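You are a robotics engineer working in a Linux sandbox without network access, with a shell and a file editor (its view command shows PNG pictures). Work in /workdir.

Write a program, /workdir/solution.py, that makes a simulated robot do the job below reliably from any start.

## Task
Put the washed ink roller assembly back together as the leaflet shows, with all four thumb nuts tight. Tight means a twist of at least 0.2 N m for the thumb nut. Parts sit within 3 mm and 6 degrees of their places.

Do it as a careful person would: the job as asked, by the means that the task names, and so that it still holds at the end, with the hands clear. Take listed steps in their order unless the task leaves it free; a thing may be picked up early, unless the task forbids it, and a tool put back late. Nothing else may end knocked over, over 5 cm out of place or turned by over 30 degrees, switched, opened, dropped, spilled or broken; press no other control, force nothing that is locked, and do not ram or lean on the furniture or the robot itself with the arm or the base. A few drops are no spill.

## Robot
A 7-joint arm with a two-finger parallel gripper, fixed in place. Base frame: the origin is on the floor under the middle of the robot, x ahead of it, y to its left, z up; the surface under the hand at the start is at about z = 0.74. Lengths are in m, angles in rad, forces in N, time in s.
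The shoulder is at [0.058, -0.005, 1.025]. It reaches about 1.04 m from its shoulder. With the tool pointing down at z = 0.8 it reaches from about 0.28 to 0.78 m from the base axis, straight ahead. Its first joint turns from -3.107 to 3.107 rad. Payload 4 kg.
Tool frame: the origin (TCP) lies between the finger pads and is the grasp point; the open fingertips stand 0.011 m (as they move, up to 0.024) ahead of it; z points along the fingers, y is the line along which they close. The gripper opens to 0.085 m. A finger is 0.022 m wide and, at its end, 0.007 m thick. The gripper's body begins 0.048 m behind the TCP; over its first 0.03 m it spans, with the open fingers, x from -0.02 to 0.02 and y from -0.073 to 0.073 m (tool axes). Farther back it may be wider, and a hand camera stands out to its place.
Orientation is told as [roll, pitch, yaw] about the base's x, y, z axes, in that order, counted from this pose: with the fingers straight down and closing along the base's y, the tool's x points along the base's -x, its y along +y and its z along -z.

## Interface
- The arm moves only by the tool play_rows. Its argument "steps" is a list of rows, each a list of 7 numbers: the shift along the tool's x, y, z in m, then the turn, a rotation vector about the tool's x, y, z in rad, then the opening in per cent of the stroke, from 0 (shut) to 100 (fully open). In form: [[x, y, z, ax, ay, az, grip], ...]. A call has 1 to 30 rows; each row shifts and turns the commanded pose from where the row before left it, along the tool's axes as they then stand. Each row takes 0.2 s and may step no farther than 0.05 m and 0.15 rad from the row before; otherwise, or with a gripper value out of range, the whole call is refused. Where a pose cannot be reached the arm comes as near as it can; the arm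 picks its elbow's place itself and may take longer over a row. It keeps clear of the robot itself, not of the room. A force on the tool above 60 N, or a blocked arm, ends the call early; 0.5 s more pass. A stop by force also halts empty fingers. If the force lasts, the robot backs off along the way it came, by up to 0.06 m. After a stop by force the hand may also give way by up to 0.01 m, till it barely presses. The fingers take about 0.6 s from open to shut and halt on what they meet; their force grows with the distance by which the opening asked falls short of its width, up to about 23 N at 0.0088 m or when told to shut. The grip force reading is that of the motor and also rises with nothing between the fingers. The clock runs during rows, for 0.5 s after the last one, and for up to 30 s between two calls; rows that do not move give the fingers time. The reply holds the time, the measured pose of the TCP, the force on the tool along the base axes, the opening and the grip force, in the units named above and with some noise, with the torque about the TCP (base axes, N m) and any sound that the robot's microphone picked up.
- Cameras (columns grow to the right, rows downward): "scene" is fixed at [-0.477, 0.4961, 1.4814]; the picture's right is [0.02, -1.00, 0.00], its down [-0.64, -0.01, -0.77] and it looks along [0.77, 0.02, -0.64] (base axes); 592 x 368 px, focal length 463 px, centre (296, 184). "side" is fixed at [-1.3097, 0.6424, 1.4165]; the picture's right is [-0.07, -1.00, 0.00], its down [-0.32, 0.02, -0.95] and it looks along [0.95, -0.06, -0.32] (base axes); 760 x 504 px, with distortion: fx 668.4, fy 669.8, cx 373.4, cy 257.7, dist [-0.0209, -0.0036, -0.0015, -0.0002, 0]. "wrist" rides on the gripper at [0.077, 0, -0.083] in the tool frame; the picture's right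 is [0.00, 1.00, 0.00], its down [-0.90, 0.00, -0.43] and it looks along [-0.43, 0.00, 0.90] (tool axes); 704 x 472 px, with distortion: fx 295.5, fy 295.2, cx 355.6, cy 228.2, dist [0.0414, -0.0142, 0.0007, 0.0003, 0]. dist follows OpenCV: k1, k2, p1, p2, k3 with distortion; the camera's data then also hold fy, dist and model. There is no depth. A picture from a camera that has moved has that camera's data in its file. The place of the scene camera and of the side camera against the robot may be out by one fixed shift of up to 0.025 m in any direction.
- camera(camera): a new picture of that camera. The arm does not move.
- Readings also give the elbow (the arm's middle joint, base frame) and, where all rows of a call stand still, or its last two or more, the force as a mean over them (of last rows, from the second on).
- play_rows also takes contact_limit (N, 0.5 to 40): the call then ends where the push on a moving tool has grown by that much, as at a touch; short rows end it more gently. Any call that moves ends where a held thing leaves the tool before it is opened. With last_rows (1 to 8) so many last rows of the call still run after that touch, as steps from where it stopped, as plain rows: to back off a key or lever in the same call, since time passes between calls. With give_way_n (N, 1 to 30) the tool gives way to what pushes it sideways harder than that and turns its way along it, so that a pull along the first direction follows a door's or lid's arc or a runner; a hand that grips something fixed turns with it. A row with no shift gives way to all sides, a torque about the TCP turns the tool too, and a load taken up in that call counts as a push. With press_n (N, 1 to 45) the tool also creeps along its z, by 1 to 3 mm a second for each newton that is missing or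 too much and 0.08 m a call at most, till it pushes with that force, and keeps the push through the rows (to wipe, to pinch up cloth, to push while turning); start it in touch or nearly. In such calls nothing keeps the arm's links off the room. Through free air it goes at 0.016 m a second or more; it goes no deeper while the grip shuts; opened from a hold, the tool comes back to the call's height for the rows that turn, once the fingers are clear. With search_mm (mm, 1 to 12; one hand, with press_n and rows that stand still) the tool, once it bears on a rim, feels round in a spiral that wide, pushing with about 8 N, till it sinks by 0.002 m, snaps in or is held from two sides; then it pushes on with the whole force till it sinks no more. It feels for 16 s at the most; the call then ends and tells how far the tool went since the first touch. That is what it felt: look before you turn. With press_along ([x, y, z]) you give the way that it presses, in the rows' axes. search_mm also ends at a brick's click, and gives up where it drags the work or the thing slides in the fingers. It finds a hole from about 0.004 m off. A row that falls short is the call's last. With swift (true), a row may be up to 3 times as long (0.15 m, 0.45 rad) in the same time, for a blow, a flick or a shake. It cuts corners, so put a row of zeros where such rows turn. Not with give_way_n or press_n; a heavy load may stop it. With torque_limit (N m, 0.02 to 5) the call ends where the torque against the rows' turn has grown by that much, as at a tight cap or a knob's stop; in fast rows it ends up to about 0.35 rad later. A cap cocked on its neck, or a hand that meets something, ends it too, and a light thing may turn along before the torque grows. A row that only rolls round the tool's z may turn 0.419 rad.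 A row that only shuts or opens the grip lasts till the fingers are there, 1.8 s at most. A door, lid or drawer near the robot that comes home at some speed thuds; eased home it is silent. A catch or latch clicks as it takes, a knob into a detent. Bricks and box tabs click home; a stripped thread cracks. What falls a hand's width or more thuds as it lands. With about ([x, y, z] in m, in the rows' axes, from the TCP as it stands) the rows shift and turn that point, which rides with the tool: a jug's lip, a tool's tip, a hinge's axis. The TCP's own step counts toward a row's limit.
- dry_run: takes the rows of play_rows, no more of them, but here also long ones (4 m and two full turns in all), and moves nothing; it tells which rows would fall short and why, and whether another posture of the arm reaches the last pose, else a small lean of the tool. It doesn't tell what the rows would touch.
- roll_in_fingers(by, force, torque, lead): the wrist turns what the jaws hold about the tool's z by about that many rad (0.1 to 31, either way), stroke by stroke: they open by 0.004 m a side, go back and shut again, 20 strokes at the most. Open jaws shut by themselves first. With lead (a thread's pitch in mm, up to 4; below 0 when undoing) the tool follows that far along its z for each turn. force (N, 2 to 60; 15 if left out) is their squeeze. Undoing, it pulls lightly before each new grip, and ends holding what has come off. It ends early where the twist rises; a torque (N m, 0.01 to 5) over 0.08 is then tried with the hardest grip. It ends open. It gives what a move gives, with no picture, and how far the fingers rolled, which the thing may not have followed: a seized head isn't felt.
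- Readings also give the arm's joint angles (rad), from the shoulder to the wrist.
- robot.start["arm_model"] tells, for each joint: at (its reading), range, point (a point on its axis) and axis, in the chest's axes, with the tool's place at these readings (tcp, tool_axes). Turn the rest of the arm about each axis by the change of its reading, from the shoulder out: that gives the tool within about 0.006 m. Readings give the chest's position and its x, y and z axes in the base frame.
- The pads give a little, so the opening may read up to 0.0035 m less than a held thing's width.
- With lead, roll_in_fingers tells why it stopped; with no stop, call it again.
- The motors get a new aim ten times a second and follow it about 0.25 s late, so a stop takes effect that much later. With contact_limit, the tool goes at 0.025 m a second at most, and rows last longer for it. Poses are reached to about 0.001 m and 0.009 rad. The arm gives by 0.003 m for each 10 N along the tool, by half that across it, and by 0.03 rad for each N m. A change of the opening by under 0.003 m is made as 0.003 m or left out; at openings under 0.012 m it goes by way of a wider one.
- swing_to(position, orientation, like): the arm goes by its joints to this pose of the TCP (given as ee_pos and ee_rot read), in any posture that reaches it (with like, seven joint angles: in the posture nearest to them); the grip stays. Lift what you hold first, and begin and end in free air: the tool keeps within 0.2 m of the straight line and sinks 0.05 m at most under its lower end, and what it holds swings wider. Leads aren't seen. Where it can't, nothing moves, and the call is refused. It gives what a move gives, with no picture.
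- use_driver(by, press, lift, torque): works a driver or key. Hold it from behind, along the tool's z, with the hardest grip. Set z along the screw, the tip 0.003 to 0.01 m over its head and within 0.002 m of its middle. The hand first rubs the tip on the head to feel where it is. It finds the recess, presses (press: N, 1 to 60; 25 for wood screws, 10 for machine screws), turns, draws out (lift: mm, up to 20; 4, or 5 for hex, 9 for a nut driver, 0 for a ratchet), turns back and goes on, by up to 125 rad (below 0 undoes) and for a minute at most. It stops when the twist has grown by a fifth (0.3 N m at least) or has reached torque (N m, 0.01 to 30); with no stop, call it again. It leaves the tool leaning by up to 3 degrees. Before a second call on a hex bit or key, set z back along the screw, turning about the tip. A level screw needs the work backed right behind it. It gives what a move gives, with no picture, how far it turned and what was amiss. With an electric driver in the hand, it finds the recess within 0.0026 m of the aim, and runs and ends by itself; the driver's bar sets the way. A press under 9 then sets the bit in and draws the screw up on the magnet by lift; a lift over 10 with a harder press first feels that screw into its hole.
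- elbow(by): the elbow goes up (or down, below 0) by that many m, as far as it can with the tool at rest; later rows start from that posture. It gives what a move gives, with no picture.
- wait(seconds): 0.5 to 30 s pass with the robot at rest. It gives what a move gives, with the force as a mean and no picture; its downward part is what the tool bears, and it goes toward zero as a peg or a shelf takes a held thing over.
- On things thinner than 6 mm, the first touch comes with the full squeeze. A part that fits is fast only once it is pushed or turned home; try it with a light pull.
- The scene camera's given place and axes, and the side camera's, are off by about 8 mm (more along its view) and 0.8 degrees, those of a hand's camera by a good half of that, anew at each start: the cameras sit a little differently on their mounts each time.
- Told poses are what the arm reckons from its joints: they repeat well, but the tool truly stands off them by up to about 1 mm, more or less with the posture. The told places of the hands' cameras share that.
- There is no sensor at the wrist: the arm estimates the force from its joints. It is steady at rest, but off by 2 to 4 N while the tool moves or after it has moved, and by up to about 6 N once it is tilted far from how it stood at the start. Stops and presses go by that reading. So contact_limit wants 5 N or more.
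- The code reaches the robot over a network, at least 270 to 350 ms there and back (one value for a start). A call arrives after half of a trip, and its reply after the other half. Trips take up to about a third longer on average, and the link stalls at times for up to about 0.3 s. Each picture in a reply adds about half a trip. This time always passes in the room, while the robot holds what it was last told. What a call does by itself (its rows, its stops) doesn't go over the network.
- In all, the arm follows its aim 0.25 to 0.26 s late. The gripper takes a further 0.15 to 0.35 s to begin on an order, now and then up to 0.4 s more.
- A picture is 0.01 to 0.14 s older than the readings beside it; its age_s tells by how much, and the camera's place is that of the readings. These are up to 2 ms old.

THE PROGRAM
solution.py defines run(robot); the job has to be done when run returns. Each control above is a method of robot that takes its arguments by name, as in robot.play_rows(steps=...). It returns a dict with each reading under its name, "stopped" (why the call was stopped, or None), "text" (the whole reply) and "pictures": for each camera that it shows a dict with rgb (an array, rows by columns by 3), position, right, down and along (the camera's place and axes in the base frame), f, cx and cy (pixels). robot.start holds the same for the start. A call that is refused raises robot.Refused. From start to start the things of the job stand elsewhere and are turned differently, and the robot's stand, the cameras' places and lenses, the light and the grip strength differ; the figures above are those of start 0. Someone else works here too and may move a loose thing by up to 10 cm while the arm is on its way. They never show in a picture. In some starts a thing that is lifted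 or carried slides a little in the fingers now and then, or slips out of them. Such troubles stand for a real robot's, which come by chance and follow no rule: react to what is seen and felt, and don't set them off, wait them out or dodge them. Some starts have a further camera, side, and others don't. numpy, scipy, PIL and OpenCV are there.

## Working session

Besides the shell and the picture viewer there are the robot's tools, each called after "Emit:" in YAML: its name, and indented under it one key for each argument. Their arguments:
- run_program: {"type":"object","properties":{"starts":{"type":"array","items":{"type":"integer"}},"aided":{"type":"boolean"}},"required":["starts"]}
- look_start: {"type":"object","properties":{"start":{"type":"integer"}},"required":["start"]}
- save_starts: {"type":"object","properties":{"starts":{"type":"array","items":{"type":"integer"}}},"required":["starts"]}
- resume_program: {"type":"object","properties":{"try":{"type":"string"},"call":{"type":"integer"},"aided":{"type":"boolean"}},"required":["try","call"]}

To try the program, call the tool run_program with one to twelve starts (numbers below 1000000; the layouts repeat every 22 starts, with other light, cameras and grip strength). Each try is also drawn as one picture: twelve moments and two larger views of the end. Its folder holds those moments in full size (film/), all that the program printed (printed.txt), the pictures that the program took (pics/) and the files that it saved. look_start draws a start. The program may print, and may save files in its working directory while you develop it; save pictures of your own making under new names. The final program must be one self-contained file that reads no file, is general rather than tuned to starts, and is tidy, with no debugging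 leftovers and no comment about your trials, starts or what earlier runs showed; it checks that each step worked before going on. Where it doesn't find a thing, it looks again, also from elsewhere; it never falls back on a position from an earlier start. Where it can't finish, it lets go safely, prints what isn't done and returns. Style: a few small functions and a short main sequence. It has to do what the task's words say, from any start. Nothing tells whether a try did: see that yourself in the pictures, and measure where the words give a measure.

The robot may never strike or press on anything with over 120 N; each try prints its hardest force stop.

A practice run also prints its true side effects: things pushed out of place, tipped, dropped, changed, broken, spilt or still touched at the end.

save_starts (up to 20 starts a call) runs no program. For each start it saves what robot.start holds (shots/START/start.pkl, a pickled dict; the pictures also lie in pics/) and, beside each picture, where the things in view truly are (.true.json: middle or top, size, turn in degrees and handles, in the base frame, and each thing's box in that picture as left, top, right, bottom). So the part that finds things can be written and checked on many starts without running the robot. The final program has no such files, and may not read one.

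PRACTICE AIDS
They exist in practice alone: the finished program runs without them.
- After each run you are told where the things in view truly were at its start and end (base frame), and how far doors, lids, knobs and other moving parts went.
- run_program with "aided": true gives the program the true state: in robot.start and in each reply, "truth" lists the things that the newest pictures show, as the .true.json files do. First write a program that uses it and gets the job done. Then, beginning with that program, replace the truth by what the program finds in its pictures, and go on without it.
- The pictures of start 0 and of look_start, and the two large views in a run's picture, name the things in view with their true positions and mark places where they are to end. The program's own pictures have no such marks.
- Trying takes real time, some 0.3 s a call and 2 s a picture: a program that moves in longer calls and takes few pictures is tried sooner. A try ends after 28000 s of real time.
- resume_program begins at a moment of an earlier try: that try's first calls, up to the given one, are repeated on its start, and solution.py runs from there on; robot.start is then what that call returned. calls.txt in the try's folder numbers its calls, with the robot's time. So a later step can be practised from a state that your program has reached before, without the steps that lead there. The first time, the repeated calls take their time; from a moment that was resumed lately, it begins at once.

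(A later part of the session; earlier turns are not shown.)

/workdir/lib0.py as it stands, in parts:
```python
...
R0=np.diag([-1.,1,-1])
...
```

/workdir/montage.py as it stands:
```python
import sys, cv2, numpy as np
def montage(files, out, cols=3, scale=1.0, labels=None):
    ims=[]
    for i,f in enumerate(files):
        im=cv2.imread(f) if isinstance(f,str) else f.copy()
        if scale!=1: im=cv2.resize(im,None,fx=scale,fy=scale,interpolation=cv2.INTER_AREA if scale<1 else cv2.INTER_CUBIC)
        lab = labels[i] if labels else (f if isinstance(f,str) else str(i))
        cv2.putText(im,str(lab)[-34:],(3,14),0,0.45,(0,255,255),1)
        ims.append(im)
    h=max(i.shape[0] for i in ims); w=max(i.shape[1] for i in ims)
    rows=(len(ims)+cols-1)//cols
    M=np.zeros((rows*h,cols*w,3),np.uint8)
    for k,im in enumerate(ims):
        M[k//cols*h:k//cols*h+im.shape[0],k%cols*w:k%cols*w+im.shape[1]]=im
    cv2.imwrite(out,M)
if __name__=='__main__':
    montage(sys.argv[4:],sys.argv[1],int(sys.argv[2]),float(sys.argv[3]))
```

View /workdir/tmp/a.png

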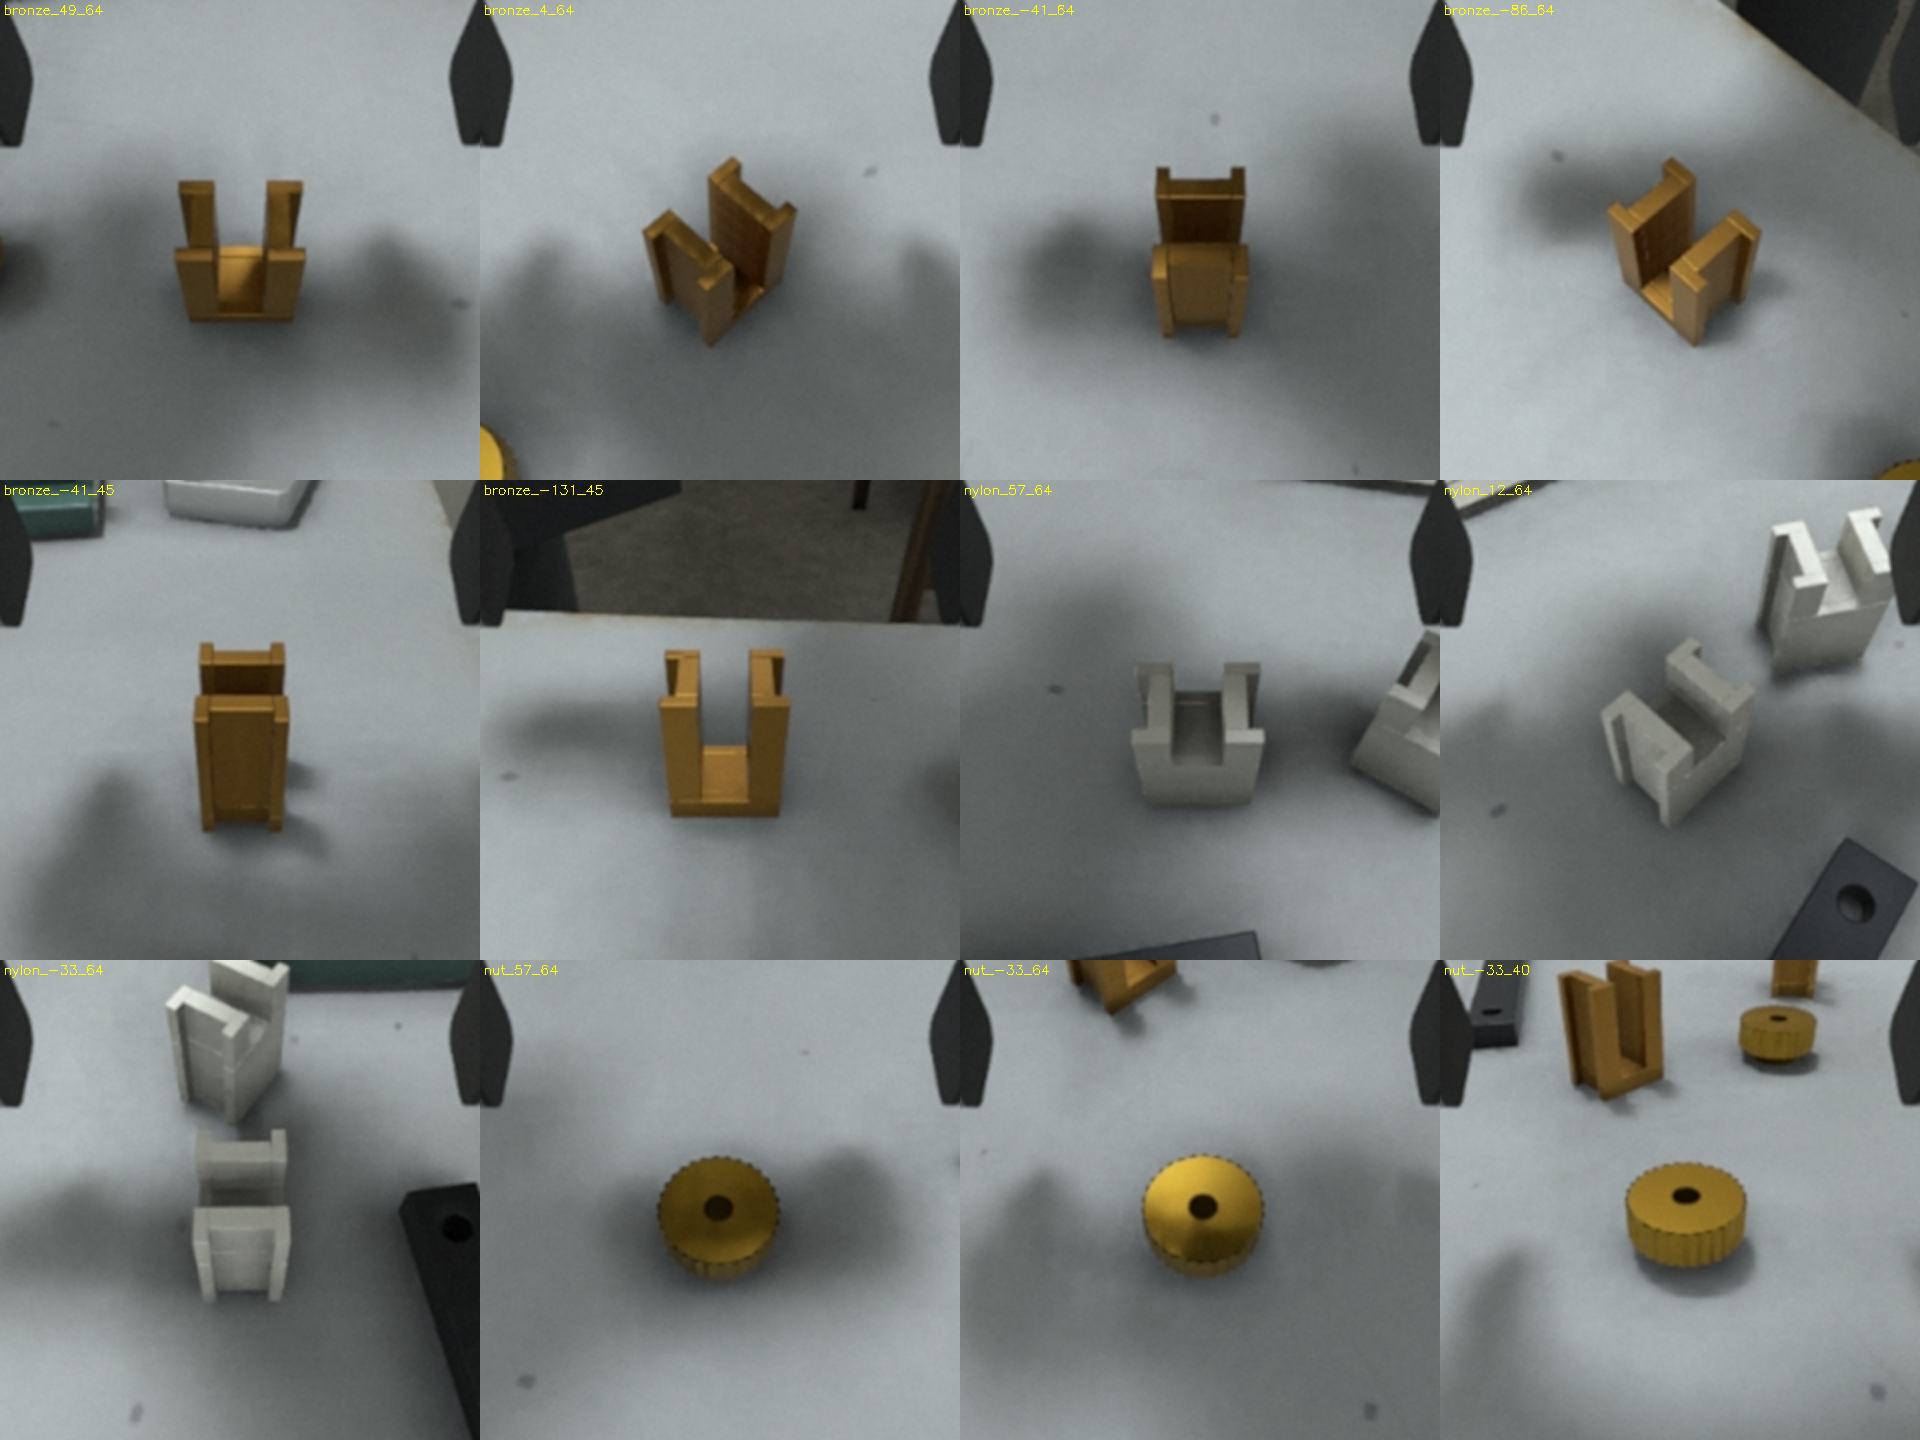

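View /workdir/tmp/b.png

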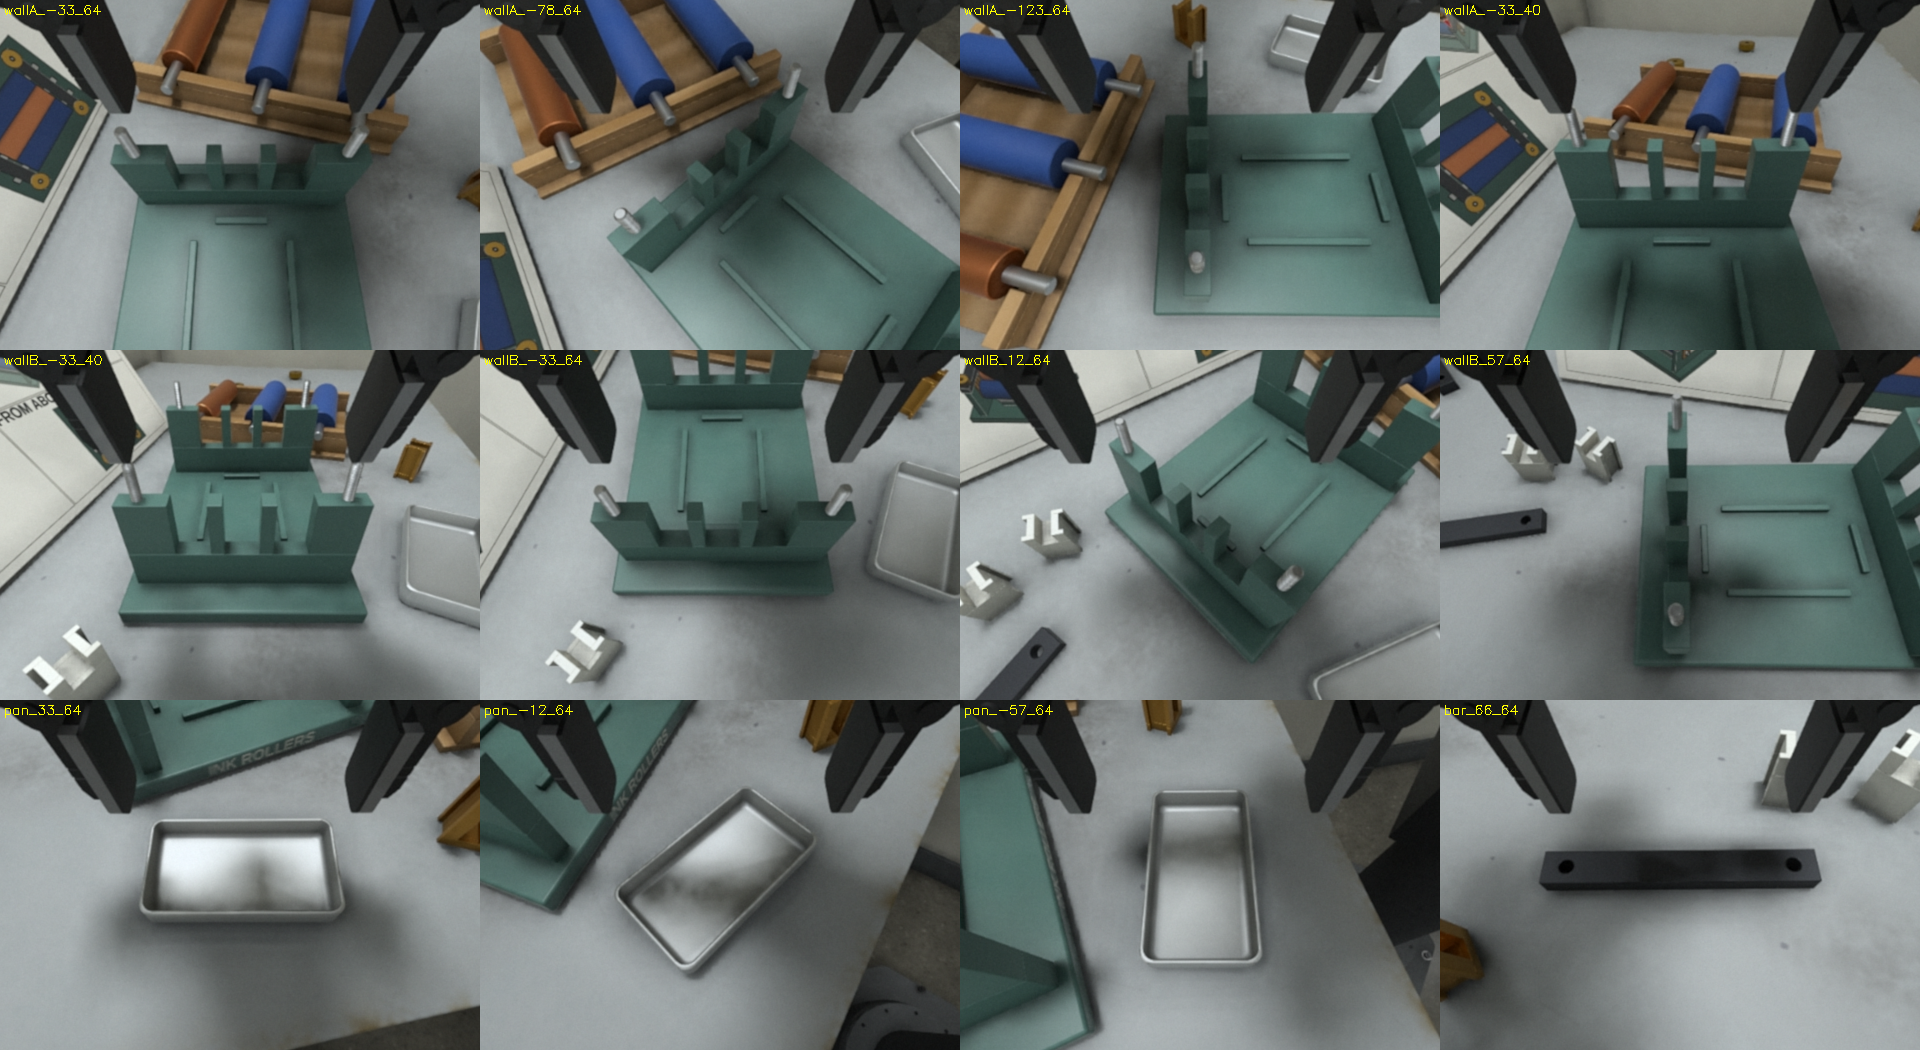

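```bash
cd /workdir; cat > meas.py <<'E'
"""development only: parametric multi-view edge fit, to measure the parts"""
import numpy as np, cv2, pickle, itertools
from scipy.spatial.transform import Rotation as Rot
from scipy.optimize import least_squares
from scipy.ndimage import map_coordinates
def rv(v): return Rot.from_rotvec(v).as_matrix()
def Rz(a): return rv([0,0,a])
class V:
    def __init__(s,pic,name=''):
        s.name=name; s.rgb=pic['rgb']; s.img=cv2.GaussianBlur(np.sqrt(pic['rgb'].astype(np.float32)+4)*16,(0,0),0.6)
        R=np.array([pic['right'],pic['down'],pic['along']]).T
        u,_,vt=np.linalg.svd(R); s.R0=u@vt; s.p0=np.array(pic['position'])
        s.f=np.array([pic['f'],pic.get('fy',pic['f'])]); s.c=np.array([pic['cx'],pic['cy']])-0.5; s.d=pic.get('dist',np.zeros(5))
        s.R,s.p=s.R0,s.p0
    def setcal(s,cal,off=np.zeros(6)):
        s.p=s.p0+s.R0@cal[:3]+off[:3]; s.R=rv(off[3:])@s.R0@rv(cal[3:6])
        s.fs=1+(cal[6] if len(cal)>6 else 0)
    fs=1
    def proj(s,P):
        q=(P-s.p)@s.R; x=q[:,0]/q[:,2]; y=q[:,1]/q[:,2]; r=x*x+y*y
        k1,k2,p1,p2,k3=s.d; g=1+r*(k1+r*(k2+r*k3))
        return np.c_[x*g+2*p1*x*y+p2*(r+2*x*x), y*g+p1*(r+2*y*y)+2*p2*x*y]*s.f*s.fs+s.c
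def B(x0,x1,y0,y1,z0,z1): return ('b',np.array([min(x0,x1),min(y0,y1),min(z0,z1)]),np.array([max(x0,x1),max(y0,y1),max(z0,z1)]))
def C(ax,c,r,a0,a1,hole=False): return ('h' if hole else 'c',ax,np.array(c,float),r,min(a0,a1),max(a0,a1))
def inside(pr,P):
    m=np.zeros(len(P),bool)
    for p in pr:
        if p[0]=='b': m|=((P>p[1])&(P<p[2])).all(1)
        elif p[0]=='c':
            o=[i for i in range(3) if i!=p[1]]
            m|=(np.linalg.norm(P[:,o]-p[2],axis=1)<p[3])&(P[:,p[1]]>p[4])&(P[:,p[1]]<p[5])
    return m
def samples(pr,eye,n):
    """n: list of counts per primitive (kept fixed); returns points,tangents, crease flag"""
    Ps,Ts,K=[],[],[]
    for p,nn in zip(pr,n):
        if p[0]=='b':
            for a in range(3):
                b,c=(a+1)%3,(a+2)%3
                t=(np.arange(nn[a])+.5)/nn[a]
                for i in (1,2):
                    for j in (1,2):
                        P=np.zeros((nn[a],3)); P[:,a]=p[1][a]+t*(p[2][a]-p[1][a]); P[:,b]=p[i][b]; P[:,c]=p[j][c]
                        Ps.append(P); Ts.append(np.tile(np.eye(3)[a],(nn[a],1))); K+= [a]*nn[a]
        else:
            _,a,c,r,a0,a1=p; o=[i for i in range(3) if i!=a]
            th=np.arange(nn[0])*2*np.pi/nn[0]
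            for z in ((a0,a1) if p[0]=='c' else (a1,)):
                P=np.zeros((nn[0],3)); T=P.copy(); P[:,a]=z; P[:,o]=c+r*np.c_[np.cos(th),np.sin(th)]; T[:,o]=np.c_[-np.sin(th),np.cos(th)]
                Ps.append(P);Ts.append(T);K+=[-1]*nn[0]
            if p[0]=='c':
                d=eye[o]-c; ph=np.arctan2(d[1],d[0]); w=np.arccos(min(1,r/np.linalg.norm(d)))
                for s in (-1,1):
                    P=np.zeros((nn[1],3)); P[:,a]=a0+(np.arange(nn[1])+.5)/nn[1]*(a1-a0); P[:,o]=c+r*np.array([np.cos(ph+s*w),np.sin(ph+s*w)])
                    Ps.append(P);Ts.append(np.tile(np.eye(3)[a],(nn[1],1)));K+=[-1]*nn[1]
    return np.vstack(Ps),np.vstack(Ts),np.array(K)
def counts(pr,step):
    return [np.maximum(1,np.round((p[2]-p[1])/step)).astype(int) if p[0]=='b' else [max(12,int(6.3*p[3]/step)),max(2,int((p[5]-p[4])/step))] for p in pr]
def visible(pr,P,K,eye):
    ok=np.ones(len(P),bool)
    for a in range(3):
        m=K==a; b,c=np.eye(3)[(a+1)%3],np.eye(3)[(a+2)%3]
        cnt=sum(inside(pr,P[m]+0.05*(i*b+j*c)).astype(int) for i in(-1,1) for j in(-1,1))
        ok[m]=cnt%2==1
    D=eye-P; D/=np.linalg.norm(D,axis=1)[:,None]
    idx=np.where(ok)[0]
    for t in np.r_[0.3:4:0.4,4:150:1.5]:
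        h=inside(pr,P[idx]+t*D[idx]); ok[idx[h]]=False; idx=idx[~h]
    return ok
def search(v,uv,nrm,rad,thr=2.0):
    t=np.arange(-rad-1,rad+1.01,0.25); tg=np.c_[-nrm[:,1],nrm[:,0]]
    prof=0
    for s in(-1,0,1):
        xy=(uv[:,None]+t[None,:,None]*nrm[:,None]+s*tg[:,None]).astype(np.float32)
        prof=prof+cv2.remap(v.img,xy[...,0],xy[...,1],cv2.INTER_CUBIC)/3
    g=np.linalg.norm(prof[:,4:]-prof[:,:-4],axis=2); t=t[2:-2]
    pk=(g[:,1:-1]>=g[:,:-2])&(g[:,1:-1]>g[:,2:])
    sc=np.where(pk,np.sqrt(g[:,1:-1])*np.exp(-0.5*(t[1:-1]/(rad*0.6))**2),0)
    k=sc.argmax(1)+1; i=np.arange(len(uv))
    a,b,c=g[i,k-1],g[i,k],g[i,k+1]
    off=t[k]+0.25*0.5*(a-c)/np.minimum(a-2*b+c,-1e-6)
    return off,np.where(sc.max(1)>0,b,0)
def fingermask(v):
    g=cv2.GaussianBlur(v.rgb,(0,0),1).max(2)<75
    g[:285]=False
    n,l=cv2.connectedComponents(g.astype(np.uint8)); ids=np.unique(l[-1]); ids=ids[ids>0]
    m=cv2.morphologyEx(np.isin(l,ids).astype(np.uint8),cv2.MORPH_CLOSE,np.ones((15,15)))
    return cv2.dilate(m,np.ones((9,9)))>0
def fit(views,model,dims,pose,cal,freecal=True,step=2.5,rads=(8,5,3,2,1.5,1.5),offs=True,fixed=(),usemask=True,zprior=1e3):
    names=[k for k in dims if k not in fixed]; nd=len(names); nv=len(views); nc=len(cal)
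    x=np.r_[[dims[k] for k in names],pose,cal,np.zeros(6*nv)]
    sig=np.r_[np.full(nd,5.),0.05,0.05,zprior,1,np.r_[[.01]*3,[.02]*3,[0.01]*(nc-6)] if freecal else [1e-7]*nc,np.tile([3e-4]*3+[1e-3]*3,nv)*(1 if offs else 1e-4)]
    x0=x.copy(); n=counts(model(dims),step)
    for v in views: v.mask=fingermask(v) if usemask else np.zeros(v.rgb.shape[:2],bool)
    def pts(x,k,sel=None):
        v=views[k]; d=dict(dims); d.update(zip(names,x[:nd])); po=x[nd:nd+4]; v.setcal(x[nd+4:nd+4+nc],x[nd+4+nc+6*k:][:6])
        R=Rz(po[3]); eye=(v.p-po[:3])@R*1000; pr=model(d); P,T,K=samples(pr,eye,n)
        if sel is None: return pr,P,T,K,eye,R,po
        return v.proj(P[sel]@R.T/1000+po[:3])
    for rad in rads:
        M=[]
        for k,v in enumerate(views):
            pr,P,T,K,eye,R,po=pts(x,k); ok=visible(pr,P,K,eye)
            W=P@R.T/1000+po[:3]; uv=v.proj(W); t=v.proj(W+T@R.T*1e-4)-uv; t/=np.linalg.norm(t,axis=1)[:,None]+1e-12; nr=np.c_[t[:,1],-t[:,0]]
            ok&=(uv>8).all(1)&(uv<np.array(v.rgb.shape[1::-1])-8).all(1)&((W-v.p)@v.R[:,2]>0.03)
            ok[ok]=~v.mask[uv[ok,1].astype(int),uv[ok,0].astype(int)]
            sel=np.where(ok)[0]; off,g=search(v,uv[sel],nr[sel],rad); v.draw=uv[sel]; good=g>3
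            sel=sel[good]; M.append((sel,uv[sel]+off[good,None]*nr[sel],nr[sel],np.minimum(g[good]/20,1)))
        for it in range(3):
            H=np.diag(1/sig**2); b=-(x-x0)/sig**2; rs=[]
            for k,(sel,tg,nr,w) in enumerate(M):
                f=lambda x:((pts(x,k,sel)-tg)*nr).sum(1); r=f(x); rs.append(r)
                cols=list(range(nd+4+nc))+list(range(nd+4+nc+6*k,nd+4+nc+6*k+6))
                J=np.zeros((len(r),len(cols)))
                for j,c in enumerate(cols):
                    e=np.zeros(len(x)); e[c]=1e-3 if c<nd else 1e-6; J[:,j]=(f(x+e)-r)/e[c]
                ww=w/(1+(r/(rad*0.25))**2)/1.0
                H[np.ix_(cols,cols)]+=J.T@(J*ww[:,None]); b[cols]-=J.T@(ww*r)
            x=x+np.linalg.solve(H,b)
    for k in range(nv): pts(x,k)
    d=dict(dims); d.update(zip(names,np.round(x[:nd],2).tolist()))
    print('med res',np.median(np.abs(np.concatenate(rs))).round(3),'n',sum(map(len,rs)))
    return d,x[nd:nd+4],x[nd+4:nd+4+nc],x[nd+4+nc:].reshape(-1,6)
def draw(v,s=3,pad=15):
    lo=np.maximum(v.draw.min(0)-pad,0).astype(int); hi=(v.draw.max(0)+pad).astype(int)
    im=cv2.resize(v.rgb[lo[1]:hi[1],lo[0]:hi[0],::-1],None,fx=s,fy=s,interpolation=cv2.INTER_CUBIC)
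    for p in (v.draw-lo+.5)*s-.5: cv2.circle(im,(int(p[0]*8),int(p[1]*8)),7,(0,0,255),-1,cv2.LINE_AA,3)
    return im[::-1,::-1].copy()
def load(run,pref):
    return [V(r['pictures']['wrist'],n) for n,r in pickle.load(open(f'runs/{run}/log.pkl','rb')) if n.startswith(pref) and 'wrist' in r['pictures']]
def frame(d):
    pr=[B(-d['bx'],d['bx'],-d['by'],d['by'],0,d['hb'])]
    for s in(-1,1):
        a,b=s*d['xi'],s*d['xo']
        pr.append(B(a,b,-d['wy'],d['wy'],d['hb'],d['zs']))
        pr.append(B(-d['rl'],d['rl'],s*d['ry0'],s*d['ry1'],d['hb'],d['rh']))
        pr.append(B(s*d['rx0'],s*d['rx1'],-d['rs'],d['rs'],d['hb'],d['rh']))
        for t in(-1,1):
            pr.append(B(a,b,t*d['y3'],t*d['wy'],d['zs'],d['zt']))
            pr.append(B(a,b,t*d['y1'],t*d['y2'],d['zs'],d['zp']))
            pr.append(C(2,[s*d['sx'],t*d['sy']],d['sr'],d['zt'],d['sz']))
    return pr
E
cat > m1.py <<'E'
from meas import *
from montage import montage
vs=load('003_start0','frame')+load('004_start0','wall')
d=dict(bx=100,by=75,hb=12,xi=64,xo=76,wy=68,zs=40,zt=77,zp=77,y1=10.5,y2=18.5,y3=39.5,sx=70,sy=58,sr=3,sz=99,rl=35,ry0=29,ry1=32,rh=15,rx0=51,rx1=54,rs=15)
pose=[0.38,0.454,0.74,np.radians(-33)]
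d1,pose,cal,o=fit(vs,frame,d,pose,np.zeros(6),fixed=list(d),rads=(14,10,8,6),step=5,offs=False)
print(pose,cal)
d1,pose,cal,o=fit(vs,frame,d,pose,cal,rads=(8,6,4,3,2,1.5),step=4)
print(d1,pose,cal,np.round(o*1000,2),sep='\n')
pickle.dump((d1,pose,cal),open('tmp/fr.pkl','wb'))
montage([draw(vs[i],2) for i in (1,7,10,11,13,14)],'tmp/a.png',3)
E
time python3 m1.py
```

```text
med res 1.246 n 9679
[ 0.37830513  0.45548247  0.74244651 -0.57704434] [-0.00210604 -0.00110728  0.00011011  0.00074616  0.01736081  0.00428969]
med res 0.293 n 9521
{'bx': 99.38, 'by': 74.34, 'hb': 16.44, 'xi': 66.14, 'xo': 77.77, 'wy': 67.65, 'zs': 42.82, 'zt': 78.95, 'zp': 78.98, 'y1': 10.58, 'y2': 18.42, 'y3': 39.56, 'sx': 72.22, 'sy': 56.27, 'sr': 2.33, 'sz': 100.96, 'rl': 35.0, 'ry0': 29.0, 'ry1': 32.0, 'rh': 15.0, 'rx0': 51.0, 'rx1': 54.0, 'rs': 15.0}
[ 0.37860427  0.45561052  0.73862792 -0.57435947]
[-0.00058415 -0.00306874 -0.0006074  -0.00579784  0.01147276  0.00136645]
[[-0.09 -0.01 -0.05 -0.46  0.    0.37]
 [-0.03 -0.13  0.19 -0.38 -0.46 -0.34]
 [ 0.05 -0.    0.03 -0.3  -0.24 -0.18]
 [ 0.   -0.02  0.06 -0.67 -0.19  0.03]
 [ 0.2  -0.15 -0.14 -0.33 -0.67 -0.3 ]
 [ 0.05 -0.12 -0.2  -0.98 -0.8  -0.28]
 [ 0.14 -0.09  0.06 -0.27 -0.39 -0.02]
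 [ 0.03  0.08  0.11  0.15  0.02  0.08]
 [-0.03  0.05 -0.01 -0.29  0.41 -0.33]
 [-0.21 -0.08 -0.33 -1.43 -0.3  -0.82]
 [-0.11  0.14  0.23  0.36  0.29  0.04]
 [ 0.06 -0.05  0.14  0.06  0.1   0.75]
 [ 0.01  0.1   0.03  0.32  0.34  0.47]
 [ 0.06 -0.03 -0.05  0.09 -0.41  0.22]
 [-0.11  0.3  -0.08  0.19  0.09  0.65]]
real	0m33.724s
user	0m47.036s
sys	0m0.248s
```

View /workdir/tmp/a.png

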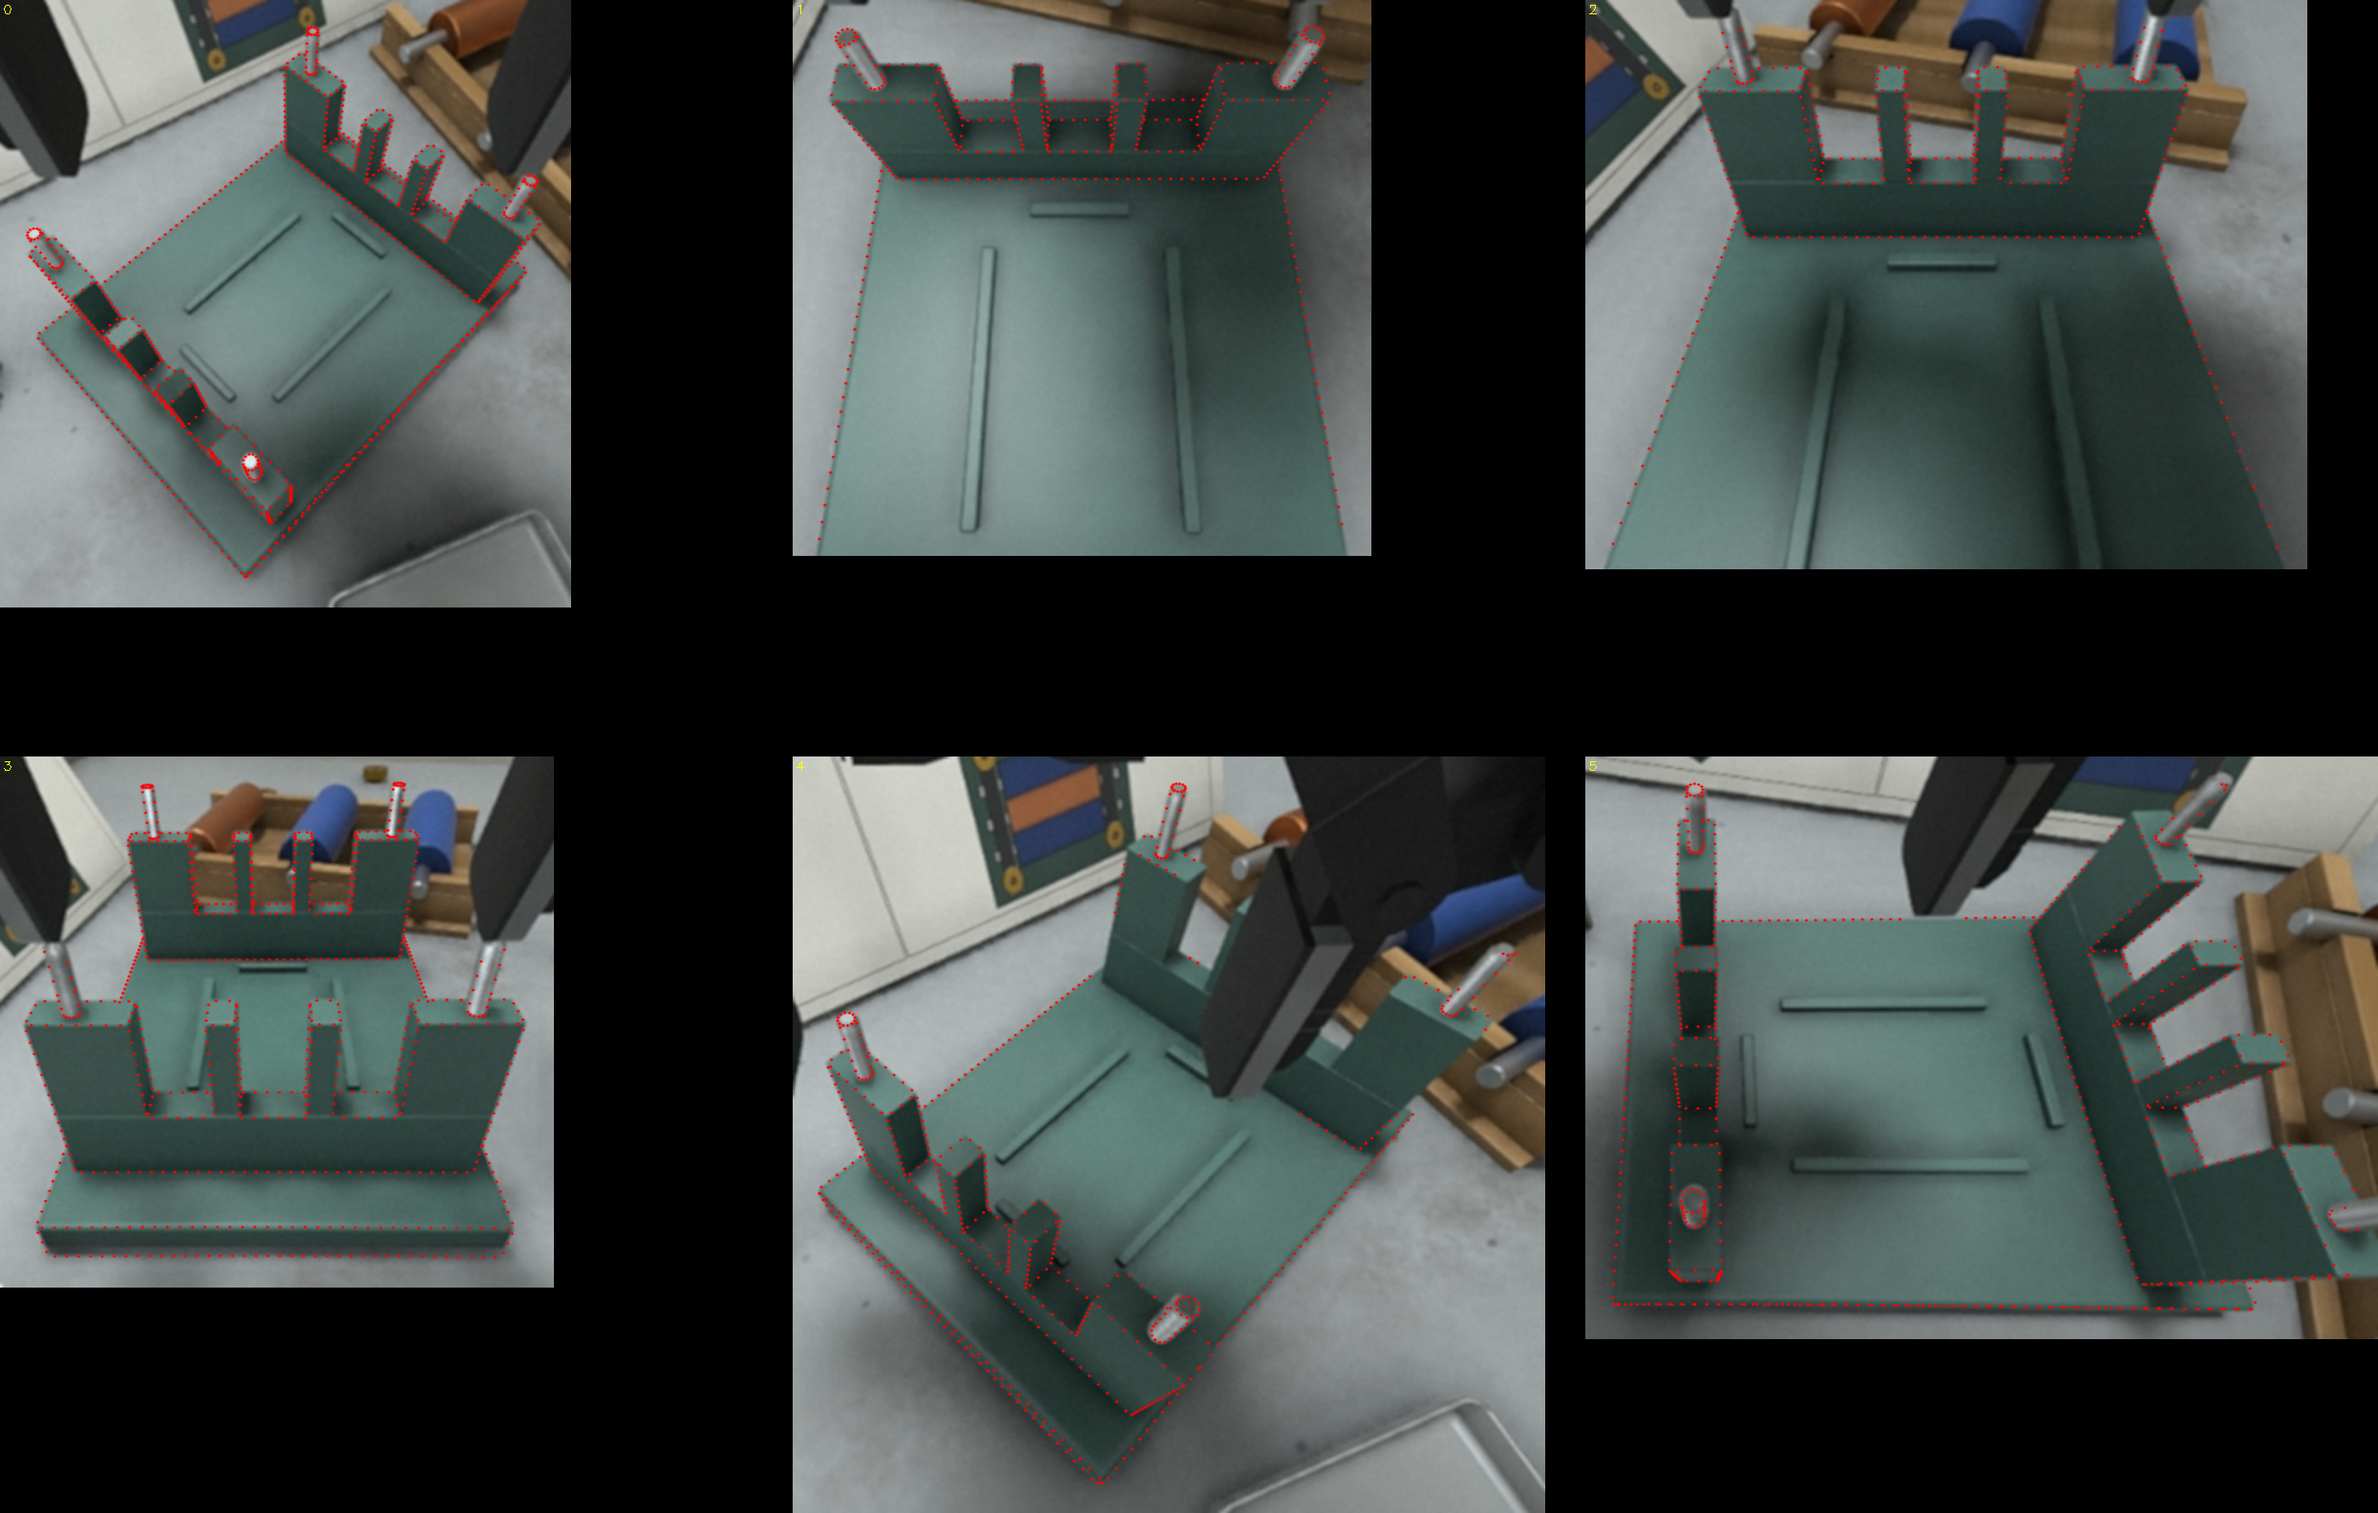

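```bash
cd /workdir; export OMP_NUM_THREADS=1 OPENBLAS_NUM_THREADS=1; sed -i 's|cv2.GaussianBlur(np.sqrt(pic\[.rgb.\].astype(np.float32)+4)\*16,(0,0),0.6)|cv2.GaussianBlur((pic["rgb"].astype(np.float32)/110)**GAM*110/GAM,(0,0),0.6)|; s|^def rv(v)|import os; GAM=float(os.environ.get("GAM",1))\ndef rv(v)|' meas.py
cat > m1.py <<'E'
from meas import *
from montage import montage
vs=load('003_start0','frame')+load('004_start0','wall')
d=dict(bx=100,by=75,hb=14,xi=66,xo=78,wy=68,zs=40.5,zt=76.5,zp=76.5,y1=10.5,y2=18.5,y3=39.5,sx=72,sy=56,sr=3,sz=98.5,rl=30,ry0=29,ry1=33,rh=17,rx0=51,rx1=55,rs=15)
pose=[0.3786,0.4556,0.741,-0.5744]
cal=np.array([-0.00058415,-0.00306874,-0.0006074,-0.00579784,0.01147276,0.00136645])
d1,pose,cal,o=fit(vs,frame,d,pose,cal,rads=(3,2.5,2,1.5,1.5,1.5),step=4)
print(GAM,d1,pose,cal,o.std(0)*1000,sep='\n')
pickle.dump((d1,pose,cal),open('tmp/fr%g.pkl'%GAM,'wb'))
E
(GAM=1 python3 m1.py > tmp/o1 & GAM=2.2 python3 m1.py > tmp/o2; wait); cat tmp/o1 tmp/o2
```

```text
med res 0.265 n 11579
1.0
{'bx': 99.49, 'by': 74.45, 'hb': 16.41, 'xi': 66.12, 'xo': 77.82, 'wy': 67.75, 'zs': 42.96, 'zt': 79.22, 'zp': 79.13, 'y1': 10.55, 'y2': 18.45, 'y3': 39.55, 'sx': 72.05, 'sy': 56.04, 'sr': 2.87, 'sz': 100.2, 'rl': 29.33, 'ry0': 29.58, 'ry1': 33.21, 'rh': 20.96, 'rx0': 51.19, 'rx1': 55.2, 'rs': 17.77}
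[ 0.37861992  0.45564747  0.7386193  -0.57513977]
[-0.00043295 -0.00305936 -0.00073408 -0.0058341   0.01095114  0.00200197]
[0.10314103 0.1207797  0.14048273 0.49297808 0.38793539 0.42711138]
med res 0.234 n 10698
2.2
{'bx': 99.61, 'by': 74.61, 'hb': 16.63, 'xi': 66.06, 'xo': 77.89, 'wy': 67.87, 'zs': 43.59, 'zt': 79.71, 'zp': 79.65, 'y1': 10.51, 'y2': 18.49, 'y3': 39.52, 'sx': 72.03, 'sy': 56.01, 'sr': 2.85, 'sz': 100.68, 'rl': 28.83, 'ry0': 29.66, 'ry1': 33.15, 'rh': 21.52, 'rx0': 51.21, 'rx1': 55.03, 'rs': 17.79}
[ 0.37863979  0.4556638   0.73823587 -0.57497025]
[-0.0004202  -0.00304671 -0.00079184 -0.00579236  0.01098669  0.00176752]
[0.10323457 0.12077276 0.15195418 0.37715449 0.34370822 0.42204905]
```

```bash
cd /workdir; export OMP_NUM_THREADS=1 OPENBLAS_NUM_THREADS=1 GAM=2.2
cat > m2.py <<'E'
from meas import *
from montage import montage
_,_,cal=pickle.load(open('tmp/fr2.2.pkl','rb'))
def bearing(d):
    pr=[B(-d['hx'],d['hx'],-d['ui'],d['ui'],0,d['fl'])]
    for s in(-1,1):
        pr.append(B(-d['hx'],d['hx'],s*d['ui'],s*d['by'],0,d['h']))
        for t in(-1,1): pr.append(B(t*d['fi'],t*d['hx'],s*d['by'],s*d['hy'],0,d['h']))
    return pr
def nut(d): return [C(2,[0,0],d['r'],d['z0'],d['h']),C(2,[0,0],d['rh'],0,d['h']+.01,True)]
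def bar(d): return [B(-d['hx'],d['hx'],-d['hy'],d['hy'],0,d['h'])]+[C(2,[0,s*d['y']],d['r'],0,d['h']+.01,True) for s in(-1,1)]
def pan(d):
    pr=[]
    for s in(-1,1):
        pr+=[B(s*d['xi'],s*d['hx'],-d['hy'],d['hy'],0,d['h']),B(-d['hx'],d['hx'],s*d['yi'],s*d['hy'],0,d['h'])]
    return pr+[B(-d['hx'],d['hx'],-d['hy'],d['hy'],0,1)]
def roller(d): return [C(0,[0,0],d['r'],-d['l'],d['l']),C(0,[0,0],d['rs'],-d['ls'],d['ls'])]
out=[]
def do(pref,model,d,pose,step=1.5,rads=(6,4,3,2,1.5,1.5),fixed=()):
    vs=load('004_start0',pref)
    pose=np.array(pose)+[-0.0015,0.001,0,0]
    _,pose,_,_=fit(vs,model,d,pose,cal,freecal=False,rads=(8,6,4),step=step,fixed=list(d),zprior=3e-4)
    d1,pose,_,o=fit(vs,model,d,pose,cal,freecal=False,rads=rads,step=step,zprior=1e-3,fixed=fixed)
    print(pref,d1,np.round(pose[:3],4),np.degrees(pose[3]).round(1)); out.extend(cv2.resize(i,None,fx=400/max(i.shape),fy=400/max(i.shape)) for i in [draw(v,5) for v in vs[:3]])
r=np.radians
do('bronze',bearing,dict(hx=9.5,hy=13,h=36,ui=5,by=10,fi=6.5,fl=5),[0.11,0.491,0.74,r(49)])
do('nylon',bearing,dict(hx=9.5,hy=13,h=36,ui=5,by=10,fi=6.5,fl=22),[0.262,0.623,0.74,r(57)])
do('nut',nut,dict(r=13,z0=4,h=14,rh=3),[-0.011,0.629,0.74,0])
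do('bar',bar,dict(hx=9,hy=68,h=10,y=56,r=3.7),[0.184,0.601,0.74,r(66)])
do('pan',pan,dict(hx=50,hy=28,h=16,xi=48.5,yi=26.5),[0.258,0.356,0.74,r(-57)])
do('roll',roller,dict(r=18,l=60,rs=4.5,ls=88),[0.547,0.302,0.769,r(-48)],step=2)
do('roll',roller,dict(r=15,l=60,rs=4.5,ls=88),[0.603,0.353,0.769,r(-48)],step=2)
montage(out[:20],'tmp/a.png',5)
E
time python3 m2.py | grep -v '^med'
```

```text
bronze {'hx': 9.37, 'hy': 12.99, 'h': 35.53, 'ui': 5.41, 'by': 9.95, 'fi': 6.51, 'fl': 5.71} [0.1091 0.4931 0.7408] 48.9
nylon {'hx': 9.41, 'hy': 13.07, 'h': 35.44, 'ui': 5.45, 'by': 10.03, 'fi': 6.57, 'fl': 24.08} [0.2611 0.6251 0.7403] 57.1
nut {'r': 13.59, 'z0': 5.33, 'h': 14.04, 'rh': 3.35} [-0.0122  0.6306  0.7405] 17.7
bar {'hx': 9.01, 'hy': 68.12, 'h': 9.68, 'y': 56.17, 'r': 4.08} [0.183  0.6031 0.7409] 66.2
pan {'hx': 48.56, 'hy': 26.51, 'h': 17.7, 'xi': 48.54, 'yi': 26.48} [0.2572 0.3581 0.7387] -56.8
roll {'r': 17.93, 'l': 59.64, 'rs': 4.93, 'ls': 87.59} [0.546  0.3047 0.7696] -48.1
roll {'r': 14.93, 'l': 59.39, 'rs': 5.0, 'ls': 87.28} [0.6019 0.3547 0.7697] -48.0
real	0m8.929s
user	0m8.813s
sys	0m0.132s
```

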